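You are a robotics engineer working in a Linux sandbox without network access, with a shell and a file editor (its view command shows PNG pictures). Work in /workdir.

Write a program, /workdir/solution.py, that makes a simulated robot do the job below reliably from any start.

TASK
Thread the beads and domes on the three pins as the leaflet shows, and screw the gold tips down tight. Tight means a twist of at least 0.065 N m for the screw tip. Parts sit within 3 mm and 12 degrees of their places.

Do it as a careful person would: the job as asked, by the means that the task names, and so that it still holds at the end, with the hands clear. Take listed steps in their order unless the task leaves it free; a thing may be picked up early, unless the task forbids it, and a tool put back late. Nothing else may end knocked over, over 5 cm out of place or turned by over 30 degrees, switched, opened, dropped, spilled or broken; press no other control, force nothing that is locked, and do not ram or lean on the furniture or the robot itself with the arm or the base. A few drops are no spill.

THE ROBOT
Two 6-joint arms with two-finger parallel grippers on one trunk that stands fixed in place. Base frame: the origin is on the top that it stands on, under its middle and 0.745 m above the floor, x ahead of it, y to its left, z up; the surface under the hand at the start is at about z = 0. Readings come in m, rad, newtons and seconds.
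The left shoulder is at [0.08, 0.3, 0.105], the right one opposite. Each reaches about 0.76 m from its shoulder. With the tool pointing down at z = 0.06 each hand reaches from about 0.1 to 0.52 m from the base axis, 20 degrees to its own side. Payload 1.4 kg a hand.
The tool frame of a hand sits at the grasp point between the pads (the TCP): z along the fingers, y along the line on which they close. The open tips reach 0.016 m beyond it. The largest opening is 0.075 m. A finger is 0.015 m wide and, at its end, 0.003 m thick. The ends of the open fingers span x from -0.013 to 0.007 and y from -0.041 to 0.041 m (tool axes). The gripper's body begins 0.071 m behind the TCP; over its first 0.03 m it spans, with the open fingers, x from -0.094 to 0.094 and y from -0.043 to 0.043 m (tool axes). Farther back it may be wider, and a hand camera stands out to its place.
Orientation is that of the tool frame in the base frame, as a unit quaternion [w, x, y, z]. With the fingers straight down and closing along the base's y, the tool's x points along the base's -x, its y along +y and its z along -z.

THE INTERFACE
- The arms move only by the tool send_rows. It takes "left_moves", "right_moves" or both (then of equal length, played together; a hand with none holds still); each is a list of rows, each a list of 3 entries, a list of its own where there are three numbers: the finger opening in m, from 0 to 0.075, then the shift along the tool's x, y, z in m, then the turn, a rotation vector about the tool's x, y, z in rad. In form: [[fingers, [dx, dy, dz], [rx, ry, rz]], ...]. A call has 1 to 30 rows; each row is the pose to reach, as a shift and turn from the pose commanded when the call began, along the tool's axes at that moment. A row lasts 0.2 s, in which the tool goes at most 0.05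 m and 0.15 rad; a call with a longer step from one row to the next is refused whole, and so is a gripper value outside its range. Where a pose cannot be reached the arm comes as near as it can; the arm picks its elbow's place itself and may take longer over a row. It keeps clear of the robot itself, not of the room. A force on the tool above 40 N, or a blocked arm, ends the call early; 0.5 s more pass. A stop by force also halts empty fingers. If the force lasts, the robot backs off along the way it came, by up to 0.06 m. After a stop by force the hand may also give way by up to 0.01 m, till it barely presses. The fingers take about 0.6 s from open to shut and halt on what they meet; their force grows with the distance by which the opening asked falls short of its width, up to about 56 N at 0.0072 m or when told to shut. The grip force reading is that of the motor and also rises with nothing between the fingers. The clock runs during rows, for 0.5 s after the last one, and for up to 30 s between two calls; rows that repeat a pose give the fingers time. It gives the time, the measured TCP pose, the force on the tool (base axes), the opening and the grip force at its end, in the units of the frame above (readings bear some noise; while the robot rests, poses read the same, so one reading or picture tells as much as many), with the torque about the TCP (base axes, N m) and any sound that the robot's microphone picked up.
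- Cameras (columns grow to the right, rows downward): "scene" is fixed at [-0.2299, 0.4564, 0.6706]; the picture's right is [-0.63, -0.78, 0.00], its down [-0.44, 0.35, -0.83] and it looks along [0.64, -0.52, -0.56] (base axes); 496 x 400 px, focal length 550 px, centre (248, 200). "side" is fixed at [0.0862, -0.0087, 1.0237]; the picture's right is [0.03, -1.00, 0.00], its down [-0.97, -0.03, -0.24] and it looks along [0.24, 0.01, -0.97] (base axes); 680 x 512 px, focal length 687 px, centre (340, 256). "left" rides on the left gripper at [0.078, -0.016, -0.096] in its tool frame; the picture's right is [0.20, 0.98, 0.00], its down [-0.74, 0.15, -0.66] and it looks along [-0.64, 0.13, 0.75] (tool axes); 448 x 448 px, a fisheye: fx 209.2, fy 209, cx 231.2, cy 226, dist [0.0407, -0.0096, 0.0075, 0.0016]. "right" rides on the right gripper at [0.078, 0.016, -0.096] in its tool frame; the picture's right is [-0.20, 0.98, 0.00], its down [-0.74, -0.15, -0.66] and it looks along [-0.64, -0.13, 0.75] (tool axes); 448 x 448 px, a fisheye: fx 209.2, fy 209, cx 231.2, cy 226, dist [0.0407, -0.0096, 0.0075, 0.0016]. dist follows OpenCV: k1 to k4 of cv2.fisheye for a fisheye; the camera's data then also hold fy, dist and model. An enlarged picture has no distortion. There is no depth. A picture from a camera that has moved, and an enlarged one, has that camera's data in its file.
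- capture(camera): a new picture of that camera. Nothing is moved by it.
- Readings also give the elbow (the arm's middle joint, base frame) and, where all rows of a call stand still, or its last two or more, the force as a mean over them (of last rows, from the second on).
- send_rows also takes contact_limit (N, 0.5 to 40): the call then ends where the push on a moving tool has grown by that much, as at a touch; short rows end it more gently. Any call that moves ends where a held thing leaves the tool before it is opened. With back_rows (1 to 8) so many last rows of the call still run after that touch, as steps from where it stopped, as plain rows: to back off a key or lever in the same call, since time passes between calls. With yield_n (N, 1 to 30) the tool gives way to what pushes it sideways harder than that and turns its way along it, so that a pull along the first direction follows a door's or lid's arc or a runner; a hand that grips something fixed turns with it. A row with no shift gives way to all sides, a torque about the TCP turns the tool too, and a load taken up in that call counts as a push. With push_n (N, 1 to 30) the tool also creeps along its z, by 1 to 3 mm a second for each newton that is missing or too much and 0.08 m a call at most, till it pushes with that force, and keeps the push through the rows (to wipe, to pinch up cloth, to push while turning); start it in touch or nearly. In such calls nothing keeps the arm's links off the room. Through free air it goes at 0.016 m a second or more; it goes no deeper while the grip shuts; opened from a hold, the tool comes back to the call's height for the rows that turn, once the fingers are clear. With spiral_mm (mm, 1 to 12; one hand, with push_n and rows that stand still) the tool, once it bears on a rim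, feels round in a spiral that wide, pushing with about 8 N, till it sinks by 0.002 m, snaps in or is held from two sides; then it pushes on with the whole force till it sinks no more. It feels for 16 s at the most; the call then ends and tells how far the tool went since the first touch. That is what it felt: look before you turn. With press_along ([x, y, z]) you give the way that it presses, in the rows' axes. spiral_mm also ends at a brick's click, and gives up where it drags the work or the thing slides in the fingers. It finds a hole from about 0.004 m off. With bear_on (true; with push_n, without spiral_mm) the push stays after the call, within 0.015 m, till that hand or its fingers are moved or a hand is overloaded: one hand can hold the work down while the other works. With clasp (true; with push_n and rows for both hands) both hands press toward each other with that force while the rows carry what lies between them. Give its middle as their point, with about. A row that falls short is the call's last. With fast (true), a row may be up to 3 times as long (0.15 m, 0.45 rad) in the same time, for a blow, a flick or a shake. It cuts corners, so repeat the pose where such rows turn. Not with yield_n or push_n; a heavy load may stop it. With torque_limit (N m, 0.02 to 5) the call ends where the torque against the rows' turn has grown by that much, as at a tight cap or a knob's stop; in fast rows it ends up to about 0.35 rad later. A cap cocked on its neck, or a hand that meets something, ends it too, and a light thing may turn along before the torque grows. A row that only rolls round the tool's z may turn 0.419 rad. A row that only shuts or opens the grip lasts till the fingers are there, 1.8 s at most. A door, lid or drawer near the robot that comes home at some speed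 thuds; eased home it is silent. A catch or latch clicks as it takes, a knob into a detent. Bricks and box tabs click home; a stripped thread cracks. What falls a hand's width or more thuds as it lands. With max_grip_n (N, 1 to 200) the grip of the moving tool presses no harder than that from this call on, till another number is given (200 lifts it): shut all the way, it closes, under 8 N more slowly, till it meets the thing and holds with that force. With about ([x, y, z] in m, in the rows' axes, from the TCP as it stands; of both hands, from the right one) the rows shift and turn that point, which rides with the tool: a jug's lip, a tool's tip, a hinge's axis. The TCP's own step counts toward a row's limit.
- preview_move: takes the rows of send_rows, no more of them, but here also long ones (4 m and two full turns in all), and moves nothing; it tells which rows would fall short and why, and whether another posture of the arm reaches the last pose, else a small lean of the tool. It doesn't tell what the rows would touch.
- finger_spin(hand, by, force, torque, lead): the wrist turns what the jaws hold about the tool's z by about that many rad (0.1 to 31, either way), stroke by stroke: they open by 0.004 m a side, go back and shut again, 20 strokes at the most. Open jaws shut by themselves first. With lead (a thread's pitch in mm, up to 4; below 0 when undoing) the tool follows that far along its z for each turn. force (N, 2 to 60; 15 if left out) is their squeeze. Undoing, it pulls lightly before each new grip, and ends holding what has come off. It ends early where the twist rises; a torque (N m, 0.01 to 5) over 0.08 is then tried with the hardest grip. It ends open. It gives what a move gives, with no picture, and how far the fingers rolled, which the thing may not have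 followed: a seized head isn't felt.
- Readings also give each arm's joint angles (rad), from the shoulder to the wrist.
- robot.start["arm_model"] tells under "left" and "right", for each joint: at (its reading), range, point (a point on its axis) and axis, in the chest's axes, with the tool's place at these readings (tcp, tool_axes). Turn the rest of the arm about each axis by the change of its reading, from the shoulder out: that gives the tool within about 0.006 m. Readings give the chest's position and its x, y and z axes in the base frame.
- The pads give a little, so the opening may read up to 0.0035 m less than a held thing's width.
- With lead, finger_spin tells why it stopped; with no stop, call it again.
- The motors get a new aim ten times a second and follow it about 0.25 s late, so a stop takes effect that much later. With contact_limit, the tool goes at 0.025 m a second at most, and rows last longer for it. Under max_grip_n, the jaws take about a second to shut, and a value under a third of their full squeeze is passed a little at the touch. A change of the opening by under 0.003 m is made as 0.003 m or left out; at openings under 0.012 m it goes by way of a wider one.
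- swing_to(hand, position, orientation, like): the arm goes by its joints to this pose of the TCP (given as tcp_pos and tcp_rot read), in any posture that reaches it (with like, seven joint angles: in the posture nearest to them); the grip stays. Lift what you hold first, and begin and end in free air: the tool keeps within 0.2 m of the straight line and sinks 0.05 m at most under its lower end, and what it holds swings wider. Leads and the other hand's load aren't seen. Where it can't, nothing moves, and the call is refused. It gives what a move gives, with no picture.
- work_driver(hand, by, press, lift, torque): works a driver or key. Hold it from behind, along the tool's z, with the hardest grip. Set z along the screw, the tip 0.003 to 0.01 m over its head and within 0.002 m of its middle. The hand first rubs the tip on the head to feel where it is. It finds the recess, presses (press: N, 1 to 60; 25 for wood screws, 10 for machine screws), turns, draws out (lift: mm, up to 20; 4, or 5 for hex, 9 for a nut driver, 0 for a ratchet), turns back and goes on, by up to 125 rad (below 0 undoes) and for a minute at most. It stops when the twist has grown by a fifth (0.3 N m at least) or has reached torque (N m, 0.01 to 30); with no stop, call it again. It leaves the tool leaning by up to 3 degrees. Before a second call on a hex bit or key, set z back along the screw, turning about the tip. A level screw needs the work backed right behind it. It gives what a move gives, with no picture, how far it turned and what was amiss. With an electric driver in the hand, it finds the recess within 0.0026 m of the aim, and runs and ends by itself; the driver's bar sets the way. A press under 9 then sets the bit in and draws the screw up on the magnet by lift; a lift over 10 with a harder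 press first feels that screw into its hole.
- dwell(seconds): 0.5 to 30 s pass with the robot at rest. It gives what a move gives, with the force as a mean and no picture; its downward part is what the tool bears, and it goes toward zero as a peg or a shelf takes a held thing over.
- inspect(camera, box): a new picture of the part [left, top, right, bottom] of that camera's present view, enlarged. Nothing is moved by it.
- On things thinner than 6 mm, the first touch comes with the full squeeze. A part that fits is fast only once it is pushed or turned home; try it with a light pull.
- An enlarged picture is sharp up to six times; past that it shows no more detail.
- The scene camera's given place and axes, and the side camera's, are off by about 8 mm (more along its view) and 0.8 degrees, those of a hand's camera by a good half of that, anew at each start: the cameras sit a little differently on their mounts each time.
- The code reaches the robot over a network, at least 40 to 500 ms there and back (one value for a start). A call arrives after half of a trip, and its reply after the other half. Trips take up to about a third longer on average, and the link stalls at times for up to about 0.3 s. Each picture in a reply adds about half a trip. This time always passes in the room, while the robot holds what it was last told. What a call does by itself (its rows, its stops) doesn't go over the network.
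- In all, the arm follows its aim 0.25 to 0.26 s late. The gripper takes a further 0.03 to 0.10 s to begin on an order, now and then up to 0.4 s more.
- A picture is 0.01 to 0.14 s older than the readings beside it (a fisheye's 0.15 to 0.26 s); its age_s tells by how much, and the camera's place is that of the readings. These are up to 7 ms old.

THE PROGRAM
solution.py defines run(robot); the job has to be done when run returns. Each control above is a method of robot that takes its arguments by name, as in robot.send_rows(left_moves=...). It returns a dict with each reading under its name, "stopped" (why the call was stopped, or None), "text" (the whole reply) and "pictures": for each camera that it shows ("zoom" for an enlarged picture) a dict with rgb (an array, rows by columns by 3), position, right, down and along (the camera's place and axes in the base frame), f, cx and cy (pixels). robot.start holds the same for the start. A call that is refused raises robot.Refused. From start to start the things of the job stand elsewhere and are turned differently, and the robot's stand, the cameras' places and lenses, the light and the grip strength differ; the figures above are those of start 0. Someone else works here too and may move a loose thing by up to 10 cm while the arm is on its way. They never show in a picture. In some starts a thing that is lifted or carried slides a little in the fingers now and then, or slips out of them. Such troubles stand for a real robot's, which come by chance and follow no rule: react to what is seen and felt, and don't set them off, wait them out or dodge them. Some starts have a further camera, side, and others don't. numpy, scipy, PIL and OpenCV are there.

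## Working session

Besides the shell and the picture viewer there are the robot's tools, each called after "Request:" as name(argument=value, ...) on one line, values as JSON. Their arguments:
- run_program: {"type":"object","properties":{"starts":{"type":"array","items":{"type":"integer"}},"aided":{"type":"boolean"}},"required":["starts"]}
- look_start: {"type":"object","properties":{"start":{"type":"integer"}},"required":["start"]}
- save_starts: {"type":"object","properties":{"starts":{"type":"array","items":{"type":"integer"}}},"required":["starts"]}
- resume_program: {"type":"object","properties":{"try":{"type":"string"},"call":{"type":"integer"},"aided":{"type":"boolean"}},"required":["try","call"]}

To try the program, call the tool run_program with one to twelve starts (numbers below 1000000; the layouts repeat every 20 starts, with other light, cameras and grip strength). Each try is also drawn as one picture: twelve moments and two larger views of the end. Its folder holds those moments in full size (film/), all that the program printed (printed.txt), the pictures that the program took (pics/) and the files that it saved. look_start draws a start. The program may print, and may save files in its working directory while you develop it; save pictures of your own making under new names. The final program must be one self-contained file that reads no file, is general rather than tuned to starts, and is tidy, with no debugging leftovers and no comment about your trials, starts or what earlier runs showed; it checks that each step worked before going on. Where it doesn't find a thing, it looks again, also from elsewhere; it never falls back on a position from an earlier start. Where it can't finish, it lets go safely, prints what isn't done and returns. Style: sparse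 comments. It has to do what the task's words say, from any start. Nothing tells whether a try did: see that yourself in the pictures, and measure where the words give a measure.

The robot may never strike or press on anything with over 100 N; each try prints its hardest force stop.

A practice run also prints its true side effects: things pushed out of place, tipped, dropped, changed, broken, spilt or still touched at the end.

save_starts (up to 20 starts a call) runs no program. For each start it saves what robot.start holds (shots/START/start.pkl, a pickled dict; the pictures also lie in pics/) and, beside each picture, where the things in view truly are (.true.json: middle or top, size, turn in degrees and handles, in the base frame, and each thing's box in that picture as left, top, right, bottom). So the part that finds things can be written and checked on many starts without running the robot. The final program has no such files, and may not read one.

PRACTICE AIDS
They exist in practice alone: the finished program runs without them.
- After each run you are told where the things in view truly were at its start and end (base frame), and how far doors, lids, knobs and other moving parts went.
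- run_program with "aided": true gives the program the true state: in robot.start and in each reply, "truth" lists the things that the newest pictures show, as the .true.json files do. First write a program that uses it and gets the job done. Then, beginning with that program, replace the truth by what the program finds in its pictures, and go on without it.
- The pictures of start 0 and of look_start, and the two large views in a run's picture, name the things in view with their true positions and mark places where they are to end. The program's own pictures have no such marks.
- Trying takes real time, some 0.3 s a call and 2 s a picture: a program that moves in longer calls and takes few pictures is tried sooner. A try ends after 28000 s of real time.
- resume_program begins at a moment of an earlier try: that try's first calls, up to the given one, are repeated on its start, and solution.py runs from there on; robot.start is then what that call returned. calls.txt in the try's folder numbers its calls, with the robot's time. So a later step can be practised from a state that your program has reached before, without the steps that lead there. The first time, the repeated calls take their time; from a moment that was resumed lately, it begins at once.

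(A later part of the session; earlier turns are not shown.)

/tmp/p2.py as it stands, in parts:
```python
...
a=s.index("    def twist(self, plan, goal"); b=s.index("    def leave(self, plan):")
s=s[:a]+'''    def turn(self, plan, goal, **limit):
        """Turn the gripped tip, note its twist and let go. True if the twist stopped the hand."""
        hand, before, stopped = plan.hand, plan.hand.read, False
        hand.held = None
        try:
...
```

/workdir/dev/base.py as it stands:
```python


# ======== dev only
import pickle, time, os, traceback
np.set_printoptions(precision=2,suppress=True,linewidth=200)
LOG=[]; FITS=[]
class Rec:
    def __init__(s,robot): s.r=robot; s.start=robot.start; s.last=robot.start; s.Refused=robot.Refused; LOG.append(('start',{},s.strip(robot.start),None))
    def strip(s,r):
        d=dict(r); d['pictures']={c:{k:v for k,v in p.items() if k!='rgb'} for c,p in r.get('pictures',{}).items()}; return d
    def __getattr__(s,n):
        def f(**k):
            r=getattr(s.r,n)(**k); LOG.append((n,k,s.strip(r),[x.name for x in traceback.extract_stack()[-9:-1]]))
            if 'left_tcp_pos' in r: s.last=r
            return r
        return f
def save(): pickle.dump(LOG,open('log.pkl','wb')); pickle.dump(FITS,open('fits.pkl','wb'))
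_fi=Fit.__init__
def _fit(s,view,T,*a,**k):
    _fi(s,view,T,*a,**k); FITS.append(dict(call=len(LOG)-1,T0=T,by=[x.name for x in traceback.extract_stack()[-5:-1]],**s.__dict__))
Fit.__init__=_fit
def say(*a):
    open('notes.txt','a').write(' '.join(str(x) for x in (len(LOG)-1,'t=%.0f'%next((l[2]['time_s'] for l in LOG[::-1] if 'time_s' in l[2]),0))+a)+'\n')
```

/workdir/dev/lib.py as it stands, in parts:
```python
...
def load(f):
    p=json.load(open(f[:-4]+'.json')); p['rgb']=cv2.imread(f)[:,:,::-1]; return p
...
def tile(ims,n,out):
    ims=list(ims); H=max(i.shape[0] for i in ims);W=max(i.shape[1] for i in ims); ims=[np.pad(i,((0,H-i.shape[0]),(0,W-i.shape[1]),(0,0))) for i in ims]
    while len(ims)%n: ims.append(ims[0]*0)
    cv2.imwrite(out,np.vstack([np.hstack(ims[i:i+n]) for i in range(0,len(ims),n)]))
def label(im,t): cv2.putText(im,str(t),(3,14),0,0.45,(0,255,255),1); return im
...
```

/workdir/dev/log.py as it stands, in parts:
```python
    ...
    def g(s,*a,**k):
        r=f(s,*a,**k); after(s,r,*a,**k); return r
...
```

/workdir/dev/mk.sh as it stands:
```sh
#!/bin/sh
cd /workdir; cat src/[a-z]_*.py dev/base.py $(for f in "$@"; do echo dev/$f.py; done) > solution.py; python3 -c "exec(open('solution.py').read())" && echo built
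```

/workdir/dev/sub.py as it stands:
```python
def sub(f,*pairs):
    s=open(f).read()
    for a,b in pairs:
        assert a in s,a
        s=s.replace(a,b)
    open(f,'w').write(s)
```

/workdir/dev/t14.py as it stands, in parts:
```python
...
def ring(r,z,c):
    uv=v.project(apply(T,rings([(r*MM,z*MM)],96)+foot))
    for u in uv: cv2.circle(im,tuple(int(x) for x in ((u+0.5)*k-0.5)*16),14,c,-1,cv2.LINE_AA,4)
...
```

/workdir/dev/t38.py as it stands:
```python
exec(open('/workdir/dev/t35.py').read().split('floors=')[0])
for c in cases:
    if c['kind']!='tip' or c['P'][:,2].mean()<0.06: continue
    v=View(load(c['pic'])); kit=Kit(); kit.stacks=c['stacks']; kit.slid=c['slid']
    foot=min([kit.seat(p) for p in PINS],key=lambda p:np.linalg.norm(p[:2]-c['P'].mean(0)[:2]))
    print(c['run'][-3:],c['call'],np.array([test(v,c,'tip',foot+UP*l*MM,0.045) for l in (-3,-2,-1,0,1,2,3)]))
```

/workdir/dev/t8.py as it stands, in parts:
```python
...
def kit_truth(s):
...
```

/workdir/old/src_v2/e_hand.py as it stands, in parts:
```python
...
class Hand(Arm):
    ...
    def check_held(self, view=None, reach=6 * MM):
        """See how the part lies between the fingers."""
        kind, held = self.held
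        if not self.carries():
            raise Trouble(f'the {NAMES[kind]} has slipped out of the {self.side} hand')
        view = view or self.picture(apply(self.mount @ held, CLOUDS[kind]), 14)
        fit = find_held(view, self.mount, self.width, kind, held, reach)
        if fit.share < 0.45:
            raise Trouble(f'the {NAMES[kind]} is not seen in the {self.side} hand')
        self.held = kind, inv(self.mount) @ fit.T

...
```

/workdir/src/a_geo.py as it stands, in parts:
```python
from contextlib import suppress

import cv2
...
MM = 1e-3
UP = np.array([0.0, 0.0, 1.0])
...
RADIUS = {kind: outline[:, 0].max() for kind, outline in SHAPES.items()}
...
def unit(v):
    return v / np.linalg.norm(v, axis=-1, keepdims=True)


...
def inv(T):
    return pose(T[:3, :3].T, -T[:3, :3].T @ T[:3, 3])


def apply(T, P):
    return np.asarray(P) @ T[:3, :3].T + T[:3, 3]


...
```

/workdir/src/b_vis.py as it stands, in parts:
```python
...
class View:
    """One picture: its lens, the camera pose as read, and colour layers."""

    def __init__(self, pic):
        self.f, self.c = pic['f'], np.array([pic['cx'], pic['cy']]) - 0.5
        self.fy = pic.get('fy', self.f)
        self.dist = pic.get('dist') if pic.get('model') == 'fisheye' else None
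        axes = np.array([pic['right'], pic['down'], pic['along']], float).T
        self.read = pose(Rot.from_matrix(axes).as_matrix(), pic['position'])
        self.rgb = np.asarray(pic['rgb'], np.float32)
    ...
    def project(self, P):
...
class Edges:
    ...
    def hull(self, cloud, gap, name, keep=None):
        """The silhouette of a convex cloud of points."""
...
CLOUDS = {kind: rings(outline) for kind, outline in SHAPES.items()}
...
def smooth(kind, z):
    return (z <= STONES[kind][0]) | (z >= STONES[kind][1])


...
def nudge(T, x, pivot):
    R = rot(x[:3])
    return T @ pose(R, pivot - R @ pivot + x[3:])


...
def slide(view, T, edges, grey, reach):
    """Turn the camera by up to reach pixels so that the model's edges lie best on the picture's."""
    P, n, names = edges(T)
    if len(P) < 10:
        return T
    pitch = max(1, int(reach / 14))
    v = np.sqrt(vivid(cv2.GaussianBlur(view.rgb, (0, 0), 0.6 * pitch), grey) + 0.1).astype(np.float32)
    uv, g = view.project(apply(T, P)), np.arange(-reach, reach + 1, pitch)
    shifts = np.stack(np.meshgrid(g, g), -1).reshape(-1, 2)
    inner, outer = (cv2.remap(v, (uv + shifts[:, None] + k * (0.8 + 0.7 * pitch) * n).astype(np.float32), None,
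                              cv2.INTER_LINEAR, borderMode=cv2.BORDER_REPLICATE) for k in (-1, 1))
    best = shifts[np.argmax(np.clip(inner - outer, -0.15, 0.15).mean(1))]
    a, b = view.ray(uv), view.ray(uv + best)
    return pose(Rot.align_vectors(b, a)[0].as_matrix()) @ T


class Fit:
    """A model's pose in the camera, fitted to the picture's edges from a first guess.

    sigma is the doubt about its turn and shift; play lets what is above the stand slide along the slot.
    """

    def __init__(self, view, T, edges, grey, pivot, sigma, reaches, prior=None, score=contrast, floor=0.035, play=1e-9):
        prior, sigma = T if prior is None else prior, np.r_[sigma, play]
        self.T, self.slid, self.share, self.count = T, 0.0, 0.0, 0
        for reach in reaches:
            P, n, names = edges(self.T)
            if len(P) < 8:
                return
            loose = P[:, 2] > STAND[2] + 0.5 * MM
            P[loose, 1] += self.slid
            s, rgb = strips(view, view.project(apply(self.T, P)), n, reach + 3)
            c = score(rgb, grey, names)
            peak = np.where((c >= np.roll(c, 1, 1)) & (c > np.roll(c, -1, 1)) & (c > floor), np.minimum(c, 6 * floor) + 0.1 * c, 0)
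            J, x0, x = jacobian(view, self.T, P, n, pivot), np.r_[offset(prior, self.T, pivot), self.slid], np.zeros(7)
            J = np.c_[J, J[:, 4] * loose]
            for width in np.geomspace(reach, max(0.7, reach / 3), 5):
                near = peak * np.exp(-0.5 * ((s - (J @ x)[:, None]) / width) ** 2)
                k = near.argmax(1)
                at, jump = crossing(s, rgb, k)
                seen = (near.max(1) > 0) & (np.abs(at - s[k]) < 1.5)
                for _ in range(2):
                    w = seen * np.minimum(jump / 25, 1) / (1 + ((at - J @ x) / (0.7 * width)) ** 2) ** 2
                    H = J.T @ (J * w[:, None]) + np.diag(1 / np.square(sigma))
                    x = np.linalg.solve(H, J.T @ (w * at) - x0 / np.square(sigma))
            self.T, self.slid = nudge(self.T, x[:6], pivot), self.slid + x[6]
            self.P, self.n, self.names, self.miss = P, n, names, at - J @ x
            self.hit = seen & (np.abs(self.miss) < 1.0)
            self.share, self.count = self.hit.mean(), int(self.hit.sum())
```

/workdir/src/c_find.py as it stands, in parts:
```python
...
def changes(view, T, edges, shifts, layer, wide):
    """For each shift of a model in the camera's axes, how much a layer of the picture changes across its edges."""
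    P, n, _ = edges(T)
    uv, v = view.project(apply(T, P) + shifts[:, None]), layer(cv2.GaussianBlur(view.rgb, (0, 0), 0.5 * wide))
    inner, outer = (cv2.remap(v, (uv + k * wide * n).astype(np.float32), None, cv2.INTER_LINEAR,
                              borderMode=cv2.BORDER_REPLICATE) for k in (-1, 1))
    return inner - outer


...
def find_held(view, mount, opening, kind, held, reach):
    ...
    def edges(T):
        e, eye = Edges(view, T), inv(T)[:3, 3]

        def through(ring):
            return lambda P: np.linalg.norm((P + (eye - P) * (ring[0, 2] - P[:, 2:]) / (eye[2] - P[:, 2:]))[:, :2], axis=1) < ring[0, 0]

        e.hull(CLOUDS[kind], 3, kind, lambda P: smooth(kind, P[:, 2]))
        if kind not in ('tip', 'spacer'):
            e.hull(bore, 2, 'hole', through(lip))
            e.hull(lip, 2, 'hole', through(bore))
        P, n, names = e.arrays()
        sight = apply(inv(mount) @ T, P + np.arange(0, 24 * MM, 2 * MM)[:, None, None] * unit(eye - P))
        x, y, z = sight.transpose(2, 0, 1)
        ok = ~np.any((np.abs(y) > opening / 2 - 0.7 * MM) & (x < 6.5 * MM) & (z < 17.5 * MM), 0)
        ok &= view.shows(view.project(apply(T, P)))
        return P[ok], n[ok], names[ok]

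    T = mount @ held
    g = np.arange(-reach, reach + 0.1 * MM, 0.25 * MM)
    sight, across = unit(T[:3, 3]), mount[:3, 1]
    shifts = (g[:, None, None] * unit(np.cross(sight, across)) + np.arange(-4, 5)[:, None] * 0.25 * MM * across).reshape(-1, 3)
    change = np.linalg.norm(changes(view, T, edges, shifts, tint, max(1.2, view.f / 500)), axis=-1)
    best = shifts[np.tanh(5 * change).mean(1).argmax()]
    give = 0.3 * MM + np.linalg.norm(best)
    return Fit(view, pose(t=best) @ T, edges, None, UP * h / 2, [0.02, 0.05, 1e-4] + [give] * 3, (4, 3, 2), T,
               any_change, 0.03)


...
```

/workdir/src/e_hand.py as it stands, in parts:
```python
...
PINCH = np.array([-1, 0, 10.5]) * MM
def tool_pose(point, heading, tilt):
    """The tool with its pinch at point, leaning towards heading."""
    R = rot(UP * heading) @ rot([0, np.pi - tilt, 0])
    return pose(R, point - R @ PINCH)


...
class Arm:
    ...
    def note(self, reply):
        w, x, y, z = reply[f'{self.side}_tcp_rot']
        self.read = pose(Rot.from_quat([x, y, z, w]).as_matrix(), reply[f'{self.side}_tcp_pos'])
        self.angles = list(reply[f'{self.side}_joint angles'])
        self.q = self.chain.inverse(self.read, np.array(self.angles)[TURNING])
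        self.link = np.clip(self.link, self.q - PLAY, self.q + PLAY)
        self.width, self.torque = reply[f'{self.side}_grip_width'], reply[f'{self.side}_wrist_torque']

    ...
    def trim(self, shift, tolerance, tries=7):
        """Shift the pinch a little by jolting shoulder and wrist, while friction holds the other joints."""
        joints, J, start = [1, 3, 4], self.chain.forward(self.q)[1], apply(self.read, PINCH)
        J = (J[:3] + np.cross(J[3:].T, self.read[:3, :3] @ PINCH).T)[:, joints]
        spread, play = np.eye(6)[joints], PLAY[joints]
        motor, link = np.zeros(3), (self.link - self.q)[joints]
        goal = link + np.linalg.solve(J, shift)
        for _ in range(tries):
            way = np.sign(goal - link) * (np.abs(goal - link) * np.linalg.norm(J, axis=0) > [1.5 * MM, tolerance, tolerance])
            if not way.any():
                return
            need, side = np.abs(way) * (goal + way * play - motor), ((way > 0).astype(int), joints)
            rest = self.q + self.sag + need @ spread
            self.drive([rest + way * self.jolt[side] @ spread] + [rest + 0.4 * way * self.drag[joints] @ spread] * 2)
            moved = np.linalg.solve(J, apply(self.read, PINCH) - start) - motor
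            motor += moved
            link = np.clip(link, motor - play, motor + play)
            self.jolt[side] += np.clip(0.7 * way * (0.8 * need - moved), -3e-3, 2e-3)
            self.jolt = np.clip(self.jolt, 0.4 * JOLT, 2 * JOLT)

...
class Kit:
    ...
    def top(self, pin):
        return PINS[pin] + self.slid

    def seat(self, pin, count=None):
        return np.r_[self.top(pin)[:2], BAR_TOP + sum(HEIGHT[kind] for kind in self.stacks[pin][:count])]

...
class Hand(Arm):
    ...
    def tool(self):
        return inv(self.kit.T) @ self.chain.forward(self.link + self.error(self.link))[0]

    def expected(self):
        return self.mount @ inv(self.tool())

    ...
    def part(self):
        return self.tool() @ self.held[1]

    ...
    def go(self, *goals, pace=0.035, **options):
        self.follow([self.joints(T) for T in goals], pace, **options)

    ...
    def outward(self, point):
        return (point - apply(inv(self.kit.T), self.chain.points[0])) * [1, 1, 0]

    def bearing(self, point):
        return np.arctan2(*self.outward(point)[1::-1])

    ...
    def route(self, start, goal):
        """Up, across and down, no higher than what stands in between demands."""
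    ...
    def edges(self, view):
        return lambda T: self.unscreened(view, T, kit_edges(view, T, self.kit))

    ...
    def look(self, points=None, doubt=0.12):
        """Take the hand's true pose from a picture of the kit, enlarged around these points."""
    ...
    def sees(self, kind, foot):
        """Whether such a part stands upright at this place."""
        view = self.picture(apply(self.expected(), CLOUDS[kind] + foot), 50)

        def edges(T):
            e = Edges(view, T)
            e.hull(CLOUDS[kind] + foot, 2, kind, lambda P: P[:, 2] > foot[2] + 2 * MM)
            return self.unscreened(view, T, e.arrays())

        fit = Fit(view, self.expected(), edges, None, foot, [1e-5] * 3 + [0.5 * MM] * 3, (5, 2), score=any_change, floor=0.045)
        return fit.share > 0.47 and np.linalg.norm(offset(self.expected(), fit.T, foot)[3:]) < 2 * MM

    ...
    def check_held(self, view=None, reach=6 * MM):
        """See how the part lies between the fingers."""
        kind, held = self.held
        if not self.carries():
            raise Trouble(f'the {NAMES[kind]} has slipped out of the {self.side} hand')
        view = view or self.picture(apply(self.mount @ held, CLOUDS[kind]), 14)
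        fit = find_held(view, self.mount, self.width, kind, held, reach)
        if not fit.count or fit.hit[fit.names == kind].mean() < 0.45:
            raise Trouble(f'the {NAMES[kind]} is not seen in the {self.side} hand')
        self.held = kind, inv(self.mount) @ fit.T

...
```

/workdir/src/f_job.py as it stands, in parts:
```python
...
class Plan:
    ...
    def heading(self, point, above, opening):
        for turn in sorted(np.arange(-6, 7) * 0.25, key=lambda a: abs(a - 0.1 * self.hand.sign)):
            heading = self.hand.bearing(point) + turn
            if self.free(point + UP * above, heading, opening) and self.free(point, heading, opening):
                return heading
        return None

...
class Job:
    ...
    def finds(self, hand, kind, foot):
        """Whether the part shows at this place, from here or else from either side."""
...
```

```bash
cd /workdir; grep -h -E "INJECT|TROUBLE|False|out of reach|REFUSED|SCREW|KIT PUT" runs/025_start27/notes.txt | cut -c1-170; grep -h -E "False|out of reach|REFUSED|SCREW|KIT PUT" runs/025_start39/notes.txt | cut -c1-170; python3 dev/t30.py 025
```

```text
4 t=4 KIT PUT [232.2 -29.1] -3.0
23 t=31 INJECT a
26 t=38 TROUBLE the spacer has slipped out of the left hand
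35 t=57   sees spacer False 0.15/7 [-0.3 0.1 -0.2]
38 t=60   sees spacer False 0.22/10 [0.1 -0.1 0.1]
41 t=65   sees spacer False 0.45/20 [-0.5 -0.0 -0.0]
87 t=127 INJECT ('spacer', 'right')
88 t=128 TROUBLE slipped
108 t=162 INJECT e
108 t=162 TROUBLE force
140 t=205 INJECT g
141 t=208 TROUBLE pick
193 t=281 INJECT ('tip', 'right')
194 t=282 TROUBLE slipped
250 t=440 INJECT f
250 t=440 TROUBLE mid screw
307 t=590 SCREW right 41.1 [ 0.04  0.03  0.05  0.08  0.06  0.07  0.07  0.03  0.09  0.07  0.05  0.05  0.03 -0.12  0.1  -0.11  0.16]
331 t=626 INJECT ('pearl', 'middle')
332 t=627 TROUBLE slipped
357 t=669 TROUBLE never
365 t=687 TROUBLE never
373 t=706 TROUBLE never
381 t=724 TROUBLE never
389 t=742 TROUBLE never
4 t=4 KIT PUT [339.1 21.8] 5.3
29 t=61   sees spacer False 0.21/10 [-0.3 -0.1 -0.1]
32 t=66   sees spacer False 0.09/4 [-0.0 0.0 -0.0]
35 t=71   sees spacer False 0.35/15 [-1.1 -0.5 0.1]
295 t=683 SCREW right 38.9 [ 0.07  0.04  0.08  0.05  0.07  0.04  0.09  0.09  0.06  0.06  0.03  0.06  0.05 -0.08  0.18]
```

View /workdir/runs/025_start27/film.png

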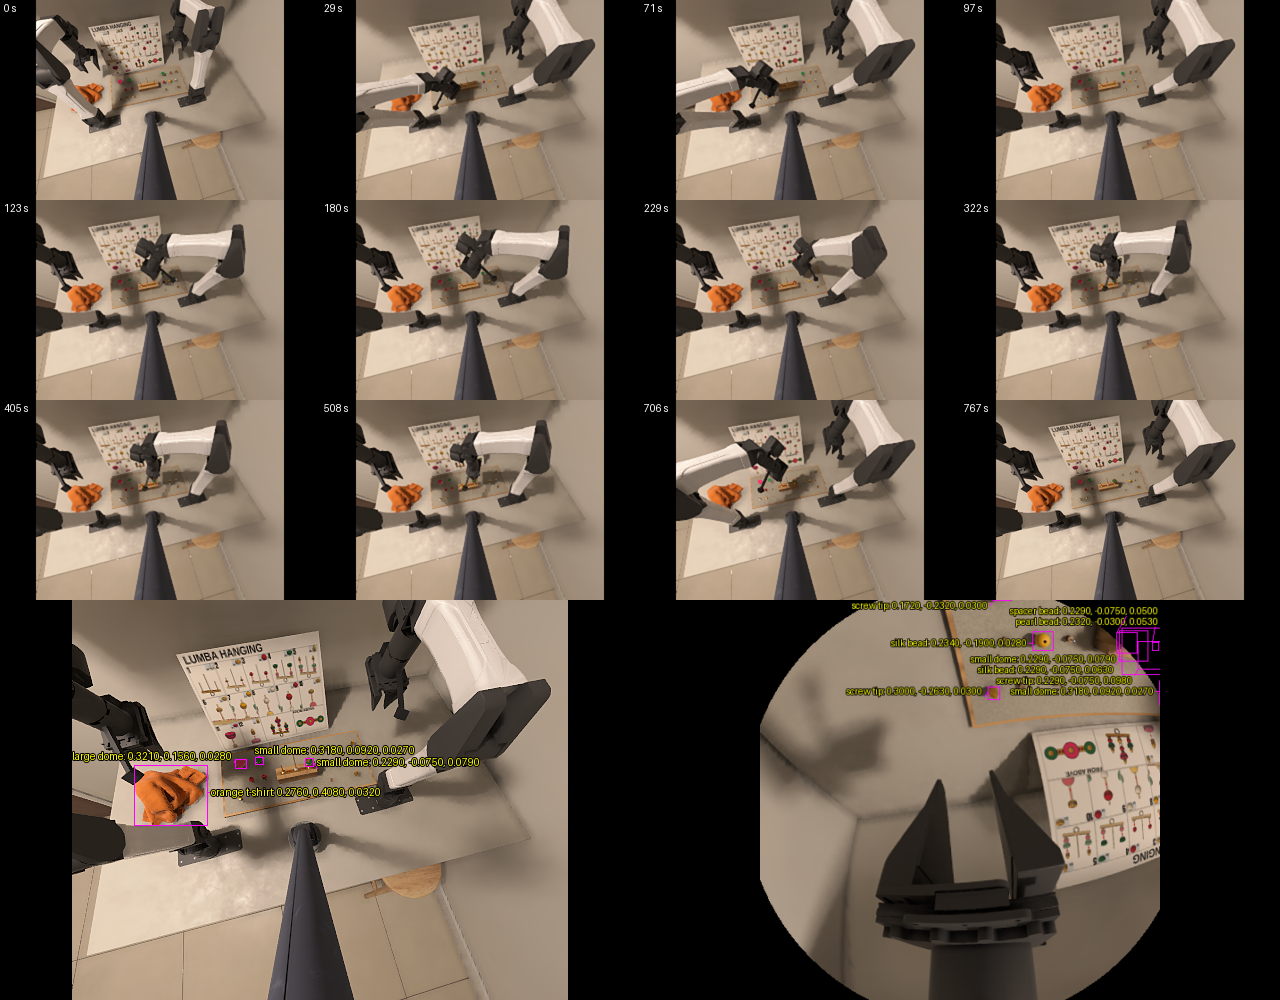

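```bash
cd /workdir; sed -i 's/fit.share > 0.47/fit.share > 0.52/' src/e_hand.py; ls shots | wc -l; ls viz | head -40; cat > dev/t39.py <<'E'
__name__='x'
exec(open('/workdir/dev/t8.py').read())
ims=[]
for s in range(20):
    K,n=kit_truth(s); best=None
    for c in ('scene','side'):
        f=f'shots/{s}/pics/000_{c}.png'
        if not os.path.exists(f): continue
        v=View(load(f)); uv=v.project(apply(inv(v.read)@K,[[0.16,0.24,0],[0.16,-0.24,0],[0.42,0.24,0.2],[0.42,-0.24,0.2]]))
        lo=np.clip(uv.min(0),0,v.size-2).astype(int); hi=np.clip(uv.max(0),lo+2,v.size).astype(int)
        if best is None or np.prod(hi-lo)>best[0]: best=(np.prod(hi-lo),v.rgb[lo[1]:hi[1],lo[0]:hi[0],::-1])
    ims.append(label(cv2.resize(best[1].astype(np.uint8),(320,230),interpolation=cv2.INTER_CUBIC),s))
tile(ims,5,'/workdir/viz/a.png')
E
rm -f viz/a.png; python3 dev/t39.py
```

```text
20
a.png
b1.png
b2.png
b3.png
m_left0.jpg
m_left1.jpg
m_right0.jpg
m_right1.jpg
m_scene0.jpg
m_scene1.jpg
m_side0.jpg
m_side1.jpg
sees.pkl
t1.pkl
t12.pkl
t2.pkl
```

View /workdir/viz/a.png

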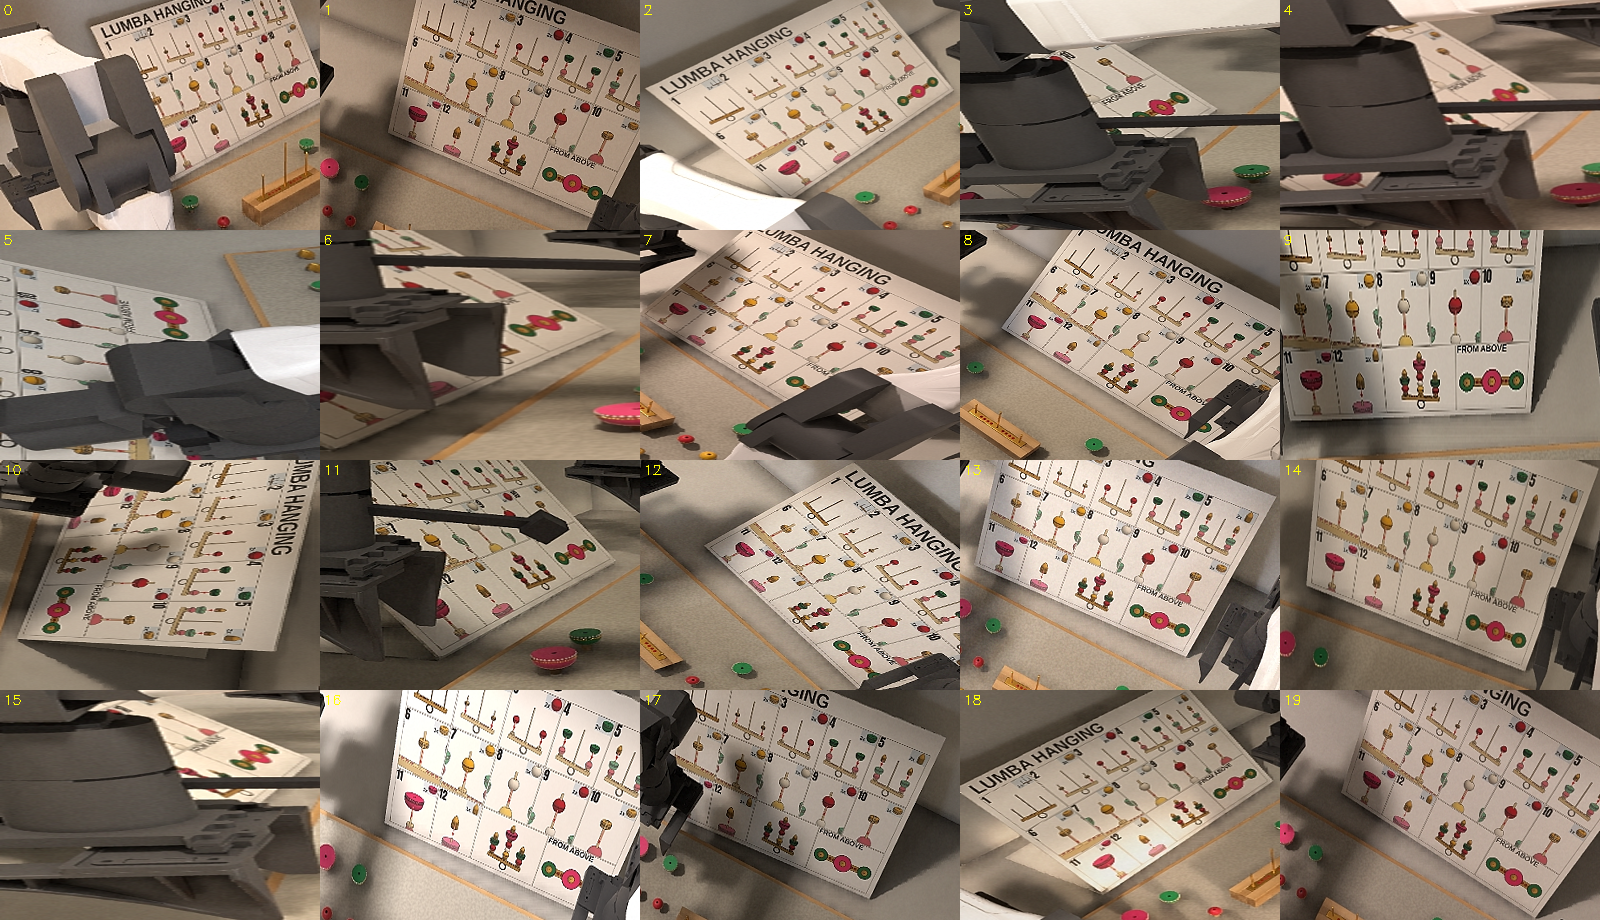

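```bash
cd /workdir; cat src/[a-z]_*.py > /tmp/s.py; wc -l /tmp/s.py; awk 'length>120{print FILENAME":"FNR": "$0}' src/*.py; python3 - <<'E'
import ast,re
s=open('/tmp/s.py').read(); t=ast.parse(s)
names=set()
for n in ast.walk(t):
    if isinstance(n,(ast.FunctionDef,ast.ClassDef)): names.add(n.name)
    if isinstance(n,ast.Name) and isinstance(n.ctx,ast.Store): names.add(n.id)
    if isinstance(n,ast.Attribute) and isinstance(n.ctx,ast.Store): names.add('.'+n.attr)
print([n for n in names if len(re.findall((r'\b' if n[0]!='.' else '')+re.escape(n)+r'\b',s))<2])
for f in ast.walk(t):
    if isinstance(f,ast.FunctionDef):
        st={n.id for n in ast.walk(f) if isinstance(n,ast.Name) and isinstance(n.ctx,ast.Store)}|{a.arg for a in f.args.args}
        ld={n.id for n in ast.walk(f) if isinstance(n,ast.Name) and isinstance(n.ctx,ast.Load)}
        if st-ld-{'_','self'}: print(f.name,st-ld-{'_','self'})
E
grep -n "#" /tmp/s.py
```

```text
1221 /tmp/s.py
src/b_vis.py:169:             e.hull(CLOUDS[kind] + foot, gap, kind, lambda P: (P[:, 2] > foot[2] + 3 * MM) & smooth(kind, P[:, 2] - foot[2]))
src/b_vis.py:258:             peak = np.where((c >= np.roll(c, 1, 1)) & (c > np.roll(c, -1, 1)) & (c > floor), np.minimum(c, 6 * floor) + 0.1 * c, 0)
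src/c_find.py:62:             return lambda P: np.linalg.norm((P + (eye - P) * (ring[0, 2] - P[:, 2:]) / (eye[2] - P[:, 2:]))[:, :2], axis=1) < ring[0, 0]
src/c_find.py:78:     shifts = (g[:, None, None] * unit(np.cross(sight, across)) + np.arange(-4, 5)[:, None] * 0.25 * MM * across).reshape(-1, 3)
src/c_find.py:124:             return np.r_[(unit(apply(nudge(T, x, eye), P)) - rays)[used].ravel() / 0.008, x / [0.06, 0.06, 0.2, 0.05, 0.05, 0.015]]
src/e_hand.py:52:         self.note(self.robot.swing_to(hand=self.side, position=T[:3, 3].tolist(), orientation=[w, x, y, z], like=self.angles))
src/e_hand.py:110:             way = np.sign(goal - link) * (np.abs(goal - link) * np.linalg.norm(J, axis=0) > [1.5 * MM, tolerance, tolerance])
src/e_hand.py:355:         fit = Fit(view, self.expected(), edges, None, foot, [1e-5] * 3 + [0.5 * MM] * 3, (5, 2), score=any_change, floor=0.045)
src/f_job.py:26:             self.put = self.take is not None and self.heading(top + up - UP * 8 * MM, 28 * MM, 2 * RADIUS[kind] + 10 * MM)
src/f_job.py:33:             self.cost = self.tilt + sum(np.linalg.norm(d) for d in (top - foot, hand.outward(top), 0.6 * hand.outward(foot)))
src/f_job.py:112:             hand.go(*hand.route(hand.tool(), tool_pose(apply(here, PINCH) + UP * 10 * MM, hand.bearing(foot) + turn, 0.4))[:2])
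src/f_job.py:152:         view = hand.look(np.r_[apply(hand.part(), CLOUDS[hand.held[0]]), [self.kit.top(pin) * [1, 1, 0] + UP * 0.02]], 0.03)
src/f_job.py:249:         if any(self.finds(hand, kind, self.kit.seat(pin) + UP * lift * MM) for lift in ((3, 0) if kind == 'tip' else (0,))):
['.n', '.P']
slide {'names'}
darkness {'names', 'grey'}
any_change {'grey'}
11:# ---------------------------------------------------------------- the kit
12:# Kit frame: origin on the table under the middle pin, x away from the robot, y along the bar.
40:# Outlines as (radius, height over the part's foot), and the heights between which stones stand out of them.
51:# One finger in the tool frame, with y counted from its pad.
57:# ---------------------------------------------------------------- geometry
93:# ---------------------------------------------------------------- pictures
366:# ---------------------------------------------------------------- finding things
503:# ---------------------------------------------------------------- the arms
550:# Per joint, in rad: friction while sliding, the jolt that frees it, sag under gravity, half the backlash.
919:# ---------------------------------------------------------------- the job
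925:THREAD, SNUGS = 6 * 2 * np.pi, (0.8, 0.95, 1.1)  # rad
926:HOLD, SQUEEZE = 20, 40  # N
927:STOP_AT, TIGHT = 0.11, 0.085  # N m, above the twist of a tip that runs freely
1016:            # A stop of one arm also resets the pose commanded to the other.
1100:            # The foot rests on the pin's end: if it seems high there, it truly is farther out than it seems.
1145:            # A stop draws the tip back a little, so the twist is made and measured in a short stroke that runs out.
```

```bash
cd /workdir; cp -r src old/src_v3; cat > /tmp/p3.py <<'E'
exec(open('/workdir/dev/sub.py').read())
sub('src/a_geo.py',("from contextlib import suppress\n",'''"""Threads the lumba kit's beads and domes on its three pins and screws the tips tight.

A model of the kit is fitted to each hand picture, which tells where the hand truly is.
"""
from contextlib import suppress
'''),
('"""One picture: its lens, the camera pose as read, and colour layers."""','"""One picture with its lens and the camera\'s pose as read."""'))
sub('src/b_vis.py',
("            e.hull(CLOUDS[kind] + foot, gap, kind, lambda P: (P[:, 2] > foot[2] + 3 * MM) & smooth(kind, P[:, 2] - foot[2]))",
 "            e.hull(CLOUDS[kind] + foot, gap, kind,\n                   lambda P: (P[:, 2] > foot[2] + 3 * MM) & smooth(kind, P[:, 2] - foot[2]))"),
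("            peak = np.where((c >= np.roll(c, 1, 1)) & (c > np.roll(c, -1, 1)) & (c > floor), np.minimum(c, 6 * floor) + 0.1 * c, 0)",
 "            crest = (c >= np.roll(c, 1, 1)) & (c > np.roll(c, -1, 1)) & (c > floor)\n            peak = crest * (np.minimum(c, 6 * floor) + 0.1 * c)"),
("    P, n, names = edges(T)\n    if len(P) < 10:","    P, n, _ = edges(T)\n    if len(P) < 10:"),
("""            self.P, self.n, self.names, self.miss = P, n, names, at - J @ x
            self.hit = seen & (np.abs(self.miss) < 1.0)
            self.share, self.count = self.hit.mean(), int(self.hit.sum())
""","""            hit = (seen & (np.abs(at - J @ x) < 1.0))[names != 'hole']
            self.share, self.count = hit.sum() / max(len(hit), 1), int(hit.sum())
"""),
("""    sigma is the doubt about its turn and shift; play lets what is above the stand slide along the slot.
""","""    sigma is the doubt about its turn and shift; play lets what is above the stand slide along the slot.
    share and count tell how much of the outline was found.
"""))
sub('src/c_find.py',
("""        def through(ring):
            return lambda P: np.linalg.norm((P + (eye - P) * (ring[0, 2] - P[:, 2:]) / (eye[2] - P[:, 2:]))[:, :2], axis=1) < ring[0, 0]
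""","""        def through(ring, P):
            radius, _, z = ring[0]
            return np.linalg.norm((P + (eye - P) * (z - P[:, 2:]) / (eye[2] - P[:, 2:]))[:, :2], axis=1) < radius
"""),
("'hole', through(lip))","'hole', lambda P: through(lip, P))"),("'hole', through(bore))","'hole', lambda P: through(bore, P))"),
("""    sight, across = unit(T[:3, 3]), mount[:3, 1]
    shifts = (g[:, None, None] * unit(np.cross(sight, across)) + np.arange(-4, 5)[:, None] * 0.25 * MM * across).reshape(-1, 3)
""","""    across = mount[:3, 1]
    along = unit(np.cross(T[:3, 3], across))
    shifts = (g[:, None, None] * along + np.arange(-4, 5)[:, None] * 0.25 * MM * across).reshape(-1, 3)
"""),
("""            return np.r_[(unit(apply(nudge(T, x, eye), P)) - rays)[used].ravel() / 0.008, x / [0.06, 0.06, 0.2, 0.05, 0.05, 0.015]]
""","""            angles = (unit(apply(nudge(T, x, eye), P)) - rays)[used].ravel()
            return np.r_[angles / 0.008, x / [0.06, 0.06, 0.2, 0.05, 0.05, 0.015]]
"""))
sub('src/e_hand.py',
("        self.note(self.robot.swing_to(hand=self.side, position=T[:3, 3].tolist(), orientation=[w, x, y, z], like=self.angles))",
 "        self.note(self.robot.swing_to(hand=self.side, position=T[:3, 3].tolist(), orientation=[w, x, y, z],\n                                      like=self.angles))"),
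("""        goal = link + np.linalg.solve(J, shift)
""","""        goal, close = link + np.linalg.solve(J, shift), [1.5 * MM, tolerance, tolerance] / np.linalg.norm(J, axis=0)
"""),
("(np.abs(goal - link) * np.linalg.norm(J, axis=0) > [1.5 * MM, tolerance, tolerance])","(np.abs(goal - link) > close)"),
("        fit = Fit(view, self.expected(), edges, None, foot, [1e-5] * 3 + [0.5 * MM] * 3, (5, 2), score=any_change, floor=0.045)",
 "        fit = Fit(view, self.expected(), edges, None, foot, [1e-5] * 3 + [0.5 * MM] * 3, (5, 2), score=any_change,\n                  floor=0.045)"),
("if not fit.count or fit.hit[fit.names == kind].mean() < 0.45:","if fit.share < 0.45:"))
sub('src/f_job.py',
("""            self.put = self.take is not None and self.heading(top + up - UP * 8 * MM, 28 * MM, 2 * RADIUS[kind] + 10 * MM)
            if self.take is None or self.put is None:
                continue
""","""            if self.take is None:
                continue
            self.put = self.heading(top + up - UP * 8 * MM, 28 * MM, 2 * RADIUS[kind] + 10 * MM)
            if self.put is None:
                continue
"""),
("""            self.cost = self.tilt + sum(np.linalg.norm(d) for d in (top - foot, hand.outward(top), 0.6 * hand.outward(foot)))
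""","""            ways = top - foot, hand.outward(top), 0.6 * hand.outward(foot)
            self.cost = self.tilt + np.linalg.norm(ways, axis=1).sum()
"""),
("""            hand.go(*hand.route(hand.tool(), tool_pose(apply(here, PINCH) + UP * 10 * MM, hand.bearing(foot) + turn, 0.4))[:2])
""","""            turned = tool_pose(apply(here, PINCH) + UP * 10 * MM, hand.bearing(foot) + turn, 0.4)
            hand.go(*hand.route(hand.tool(), turned)[:2])
"""),
("""        view = hand.look(np.r_[apply(hand.part(), CLOUDS[hand.held[0]]), [self.kit.top(pin) * [1, 1, 0] + UP * 0.02]], 0.03)
        hand.check_held(view)
""","""        under = np.r_[self.kit.top(pin)[:2], 20 * MM]
        hand.check_held(hand.look(np.r_[apply(hand.part(), CLOUDS[hand.held[0]]), [under]], 0.03))
"""),
("""        if any(self.finds(hand, kind, self.kit.seat(pin) + UP * lift * MM) for lift in ((3, 0) if kind == 'tip' else (0,))):
""","""        lifts = (3 * MM, 0) if kind == 'tip' else (0,)
        if any(self.finds(hand, kind, self.kit.seat(pin) + UP * lift) for lift in lifts):
"""))
E
python3 /tmp/p3.py; awk 'length>120{print FILENAME":"FNR": "$0}' src/*.py; dev/mk.sh log all; python3 - <<'E'
import random
random.seed(); print([random.randrange(1000,49999)*20+l for l in (0,1,2,3,5,6,7,8,9,10,17,19)])
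E
```

```text
src/b_vis.py:169:             e.hull(CLOUDS[kind] + foot, gap, kind, lambda P: (P[:, 2] > foot[2] + 3 * MM) & smooth(kind, P[:, 2] - foot[2]))
src/b_vis.py:258:             peak = np.where((c >= np.roll(c, 1, 1)) & (c > np.roll(c, -1, 1)) & (c > floor), np.minimum(c, 6 * floor) + 0.1 * c, 0)
src/c_find.py:62:             return lambda P: np.linalg.norm((P + (eye - P) * (ring[0, 2] - P[:, 2:]) / (eye[2] - P[:, 2:]))[:, :2], axis=1) < ring[0, 0]
src/c_find.py:78:     shifts = (g[:, None, None] * unit(np.cross(sight, across)) + np.arange(-4, 5)[:, None] * 0.25 * MM * across).reshape(-1, 3)
src/c_find.py:124:             return np.r_[(unit(apply(nudge(T, x, eye), P)) - rays)[used].ravel() / 0.008, x / [0.06, 0.06, 0.2, 0.05, 0.05, 0.015]]
src/e_hand.py:52:         self.note(self.robot.swing_to(hand=self.side, position=T[:3, 3].tolist(), orientation=[w, x, y, z], like=self.angles))
src/e_hand.py:110:             way = np.sign(goal - link) * (np.abs(goal - link) * np.linalg.norm(J, axis=0) > [1.5 * MM, tolerance, tolerance])
src/e_hand.py:355:         fit = Fit(view, self.expected(), edges, None, foot, [1e-5] * 3 + [0.5 * MM] * 3, (5, 2), score=any_change, floor=0.045)
src/f_job.py:26:             self.put = self.take is not None and self.heading(top + up - UP * 8 * MM, 28 * MM, 2 * RADIUS[kind] + 10 * MM)
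src/f_job.py:33:             self.cost = self.tilt + sum(np.linalg.norm(d) for d in (top - foot, hand.outward(top), 0.6 * hand.outward(foot)))
src/f_job.py:112:             hand.go(*hand.route(hand.tool(), tool_pose(apply(here, PINCH) + UP * 10 * MM, hand.bearing(foot) + turn, 0.4))[:2])
src/f_job.py:152:         view = hand.look(np.r_[apply(hand.part(), CLOUDS[hand.held[0]]), [self.kit.top(pin) * [1, 1, 0] + UP * 0.02]], 0.03)
src/f_job.py:249:         if any(self.finds(hand, kind, self.kit.seat(pin) + UP * lift * MM) for lift in ((3, 0) if kind == 'tip' else (0,))):
built
[583440, 899961, 766882, 604923, 508385, 255726, 500827, 680288, 510209, 934610, 859277, 121179]Traceback (most recent call last):
  File "/tmp/p3.py", line 2, in <module>
    sub('src/a_geo.py',("from contextlib import suppress\n",'''"""Threads the lumba kit's beads and domes on its three pins and screws the tips tight.
    ~~~^^^^^^^^^^^^^^^^^^^^^^^^^^^^^^^^^^^^^^^^^^^^^^^^^^^^^^^^^^^^^^^^^^^^^^^^^^^^^^^^^^^^^^^^^^^^^^^^^^^^^^^^^^^^^^^^^^^^^^^^^^^^^^^^^^^^^^^^^^^^^^^
    
    
    ...<3 lines>...
    '''),
    ^^^^^
    ('"""One picture: its lens, the camera pose as read, and colour layers."""','"""One picture with its lens and the camera\'s pose as read."""'))
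    ^^^^^^^^^^^^^^^^^^^^^^^^^^^^^^^^^^^^^^^^^^^^^^^^^^^^^^^^^^^^^^^^^^^^^^^^^^^^^^^^^^^^^^^^^^^^^^^^^^^^^^^^^^^^^^^^^^^^^^^^^^^^^^^^^^^^^^^^^^^^^^^
  File "<string>", line 4, in sub
AssertionError: """One picture: its lens, the camera pose as read, and colour layers."""
```

```bash
cd /workdir; python3 - <<'E'
s=open('/tmp/p3.py').read()
s=s.replace("'''),\n('\"\"\"One picture:","'''))\nsub('src/b_vis.py',('\"\"\"One picture:")
exec(s)
E
awk 'length>120{print FILENAME":"FNR": "$0}' src/*.py
python3 - <<'E'
exec(open('/workdir/dev/sub.py').read())
sub('/workdir/dev/base.py',("""def _fit(s,view,T,*a,**k):
    _fi(s,view,T,*a,**k);""","""def _fit(s,view,T,edges,*a,**k):
    def e(T):
        r=edges(T); s.P,s.n,s.names=r; s.hit=np.ones(len(s.P),bool); return r
    _fi(s,view,T,e,*a,**k);"""))
E
cat src/[a-z]_*.py > solution.py; python3 -c "exec(open('solution.py').read())" && echo built; python3 dev/t18.py 0 17 | cut -c1-200; python3 dev/t38.py | head -3; diff <(cat old/src_v3/[a-z]_*.py) solution.py | head -150
```

```text
built
0 [ 0.36 -0.02] 3s l0 | r3 | r6 | l4 | l9 | r10 | r14 [1.4 -1.4] | r12 [1.4 -1.4] ^39 | l1 | r7 | r8 | l5 | l2 | l11 | r13 [1.1 -1.1]
17 [0.34 0.13] 6s l0 h0.50 | l3 p0.25 | l6 h0.50 p0.25 | l4 | l9 | l10 h0.75 p0.25 | l14 [1.4 -1.4] | l12 [1.4 -1.4] ^39 | l1 h0.50 | l7 h0.25 | l8 | l5 | l2 h0.50 | l11 | l13 t0.45 [1.4 -1.4]
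132 274 [0.71 0.72 0.73 0.71 0.76 0.   0.13]
132 387 [0.69 0.71 0.71 0.72 0.77 0.78 0.  ]
132 659 [0.59 0.58 0.65 0.68 0.72 0.29 0.37]
0a1,4
> """Threads the lumba kit's beads and domes on its three pins and screws the tips tight.
> 
> A model of the kit is fitted to each hand picture, which tells where the hand truly is.
> """
95c99
<     """One picture: its lens, the camera pose as read, and colour layers."""
---
>     """One picture with its lens and the camera's pose as read."""
259c263,264
<             e.hull(CLOUDS[kind] + foot, gap, kind, lambda P: (P[:, 2] > foot[2] + 3 * MM) & smooth(kind, P[:, 2] - foot[2]))
---
>             e.hull(CLOUDS[kind] + foot, gap, kind,
>                    lambda P: (P[:, 2] > foot[2] + 3 * MM) & smooth(kind, P[:, 2] - foot[2]))
317c322
<     P, n, names = edges(T)
---
>     P, n, _ = edges(T)
334a340
>     share and count tell how much of the outline was found.
348c354,355
<             peak = np.where((c >= np.roll(c, 1, 1)) & (c > np.roll(c, -1, 1)) & (c > floor), np.minimum(c, 6 * floor) + 0.1 * c, 0)
---
>             crest = (c >= np.roll(c, 1, 1)) & (c > np.roll(c, -1, 1)) & (c > floor)
>             peak = crest * (np.minimum(c, 6 * floor) + 0.1 * c)
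361,363c368,369
<             self.P, self.n, self.names, self.miss = P, n, names, at - J @ x
<             self.hit = seen & (np.abs(self.miss) < 1.0)
<             self.share, self.count = self.hit.mean(), int(self.hit.sum())
---
>             hit = (seen & (np.abs(at - J @ x) < 1.0))[names != 'hole']
>             self.share, self.count = hit.sum() / max(len(hit), 1), int(hit.sum())
424,425c430,432
<         def through(ring):
<             return lambda P: np.linalg.norm((P + (eye - P) * (ring[0, 2] - P[:, 2:]) / (eye[2] - P[:, 2:]))[:, :2], axis=1) < ring[0, 0]
---
>         def through(ring, P):
>             radius, _, z = ring[0]
>             return np.linalg.norm((P + (eye - P) * (z - P[:, 2:]) / (eye[2] - P[:, 2:]))[:, :2], axis=1) < radius
429,430c436,437
<             e.hull(bore, 2, 'hole', through(lip))
<             e.hull(lip, 2, 'hole', through(bore))
---
>             e.hull(bore, 2, 'hole', lambda P: through(lip, P))
>             e.hull(lip, 2, 'hole', lambda P: through(bore, P))
440,441c447,449
<     sight, across = unit(T[:3, 3]), mount[:3, 1]
<     shifts = (g[:, None, None] * unit(np.cross(sight, across)) + np.arange(-4, 5)[:, None] * 0.25 * MM * across).reshape(-1, 3)
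---
>     across = mount[:3, 1]
>     along = unit(np.cross(T[:3, 3], across))
>     shifts = (g[:, None, None] * along + np.arange(-4, 5)[:, None] * 0.25 * MM * across).reshape(-1, 3)
487c495,496
<             return np.r_[(unit(apply(nudge(T, x, eye), P)) - rays)[used].ravel() / 0.008, x / [0.06, 0.06, 0.2, 0.05, 0.05, 0.015]]
---
>             angles = (unit(apply(nudge(T, x, eye), P)) - rays)[used].ravel()
>             return np.r_[angles / 0.008, x / [0.06, 0.06, 0.2, 0.05, 0.05, 0.015]]
591c600,601
<         self.note(self.robot.swing_to(hand=self.side, position=T[:3, 3].tolist(), orientation=[w, x, y, z], like=self.angles))
---
>         self.note(self.robot.swing_to(hand=self.side, position=T[:3, 3].tolist(), orientation=[w, x, y, z],
>                                       like=self.angles))
647c657
<         goal = link + np.linalg.solve(J, shift)
---
>         goal, close = link + np.linalg.solve(J, shift), [1.5 * MM, tolerance, tolerance] / np.linalg.norm(J, axis=0)
649c659
<             way = np.sign(goal - link) * (np.abs(goal - link) * np.linalg.norm(J, axis=0) > [1.5 * MM, tolerance, tolerance])
---
>             way = np.sign(goal - link) * (np.abs(goal - link) > close)
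894c904,905
<         fit = Fit(view, self.expected(), edges, None, foot, [1e-5] * 3 + [0.5 * MM] * 3, (5, 2), score=any_change, floor=0.045)
---
>         fit = Fit(view, self.expected(), edges, None, foot, [1e-5] * 3 + [0.5 * MM] * 3, (5, 2), score=any_change,
>                   floor=0.045)
907c918
<         if not fit.count or fit.hit[fit.names == kind].mean() < 0.45:
---
>         if fit.share < 0.45:
942,943c953,956
<             self.put = self.take is not None and self.heading(top + up - UP * 8 * MM, 28 * MM, 2 * RADIUS[kind] + 10 * MM)
<             if self.take is None or self.put is None:
---
>             if self.take is None:
>                 continue
>             self.put = self.heading(top + up - UP * 8 * MM, 28 * MM, 2 * RADIUS[kind] + 10 * MM)
>             if self.put is None:
949c962,963
<             self.cost = self.tilt + sum(np.linalg.norm(d) for d in (top - foot, hand.outward(top), 0.6 * hand.outward(foot)))
---
>             ways = top - foot, hand.outward(top), 0.6 * hand.outward(foot)
>             self.cost = self.tilt + np.linalg.norm(ways, axis=1).sum()
1028c1042,1043
<             hand.go(*hand.route(hand.tool(), tool_pose(apply(here, PINCH) + UP * 10 * MM, hand.bearing(foot) + turn, 0.4))[:2])
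---
>             turned = tool_pose(apply(here, PINCH) + UP * 10 * MM, hand.bearing(foot) + turn, 0.4)
>             hand.go(*hand.route(hand.tool(), turned)[:2])
1068,1069c1083,1084
<         view = hand.look(np.r_[apply(hand.part(), CLOUDS[hand.held[0]]), [self.kit.top(pin) * [1, 1, 0] + UP * 0.02]], 0.03)
<         hand.check_held(view)
---
>         under = np.r_[self.kit.top(pin)[:2], 20 * MM]
>         hand.check_held(hand.look(np.r_[apply(hand.part(), CLOUDS[hand.held[0]]), [under]], 0.03))
1165c1180,1181
<         if any(self.finds(hand, kind, self.kit.seat(pin) + UP * lift * MM) for lift in ((3, 0) if kind == 'tip' else (0,))):
---
>         lifts = (3 * MM, 0) if kind == 'tip' else (0,)
>         if any(self.finds(hand, kind, self.kit.seat(pin) + UP * lift) for lift in lifts):
```

```bash
cd /workdir; cp solution.py old/clean_v4.py; dev/mk.sh log all
```

```text
built
```

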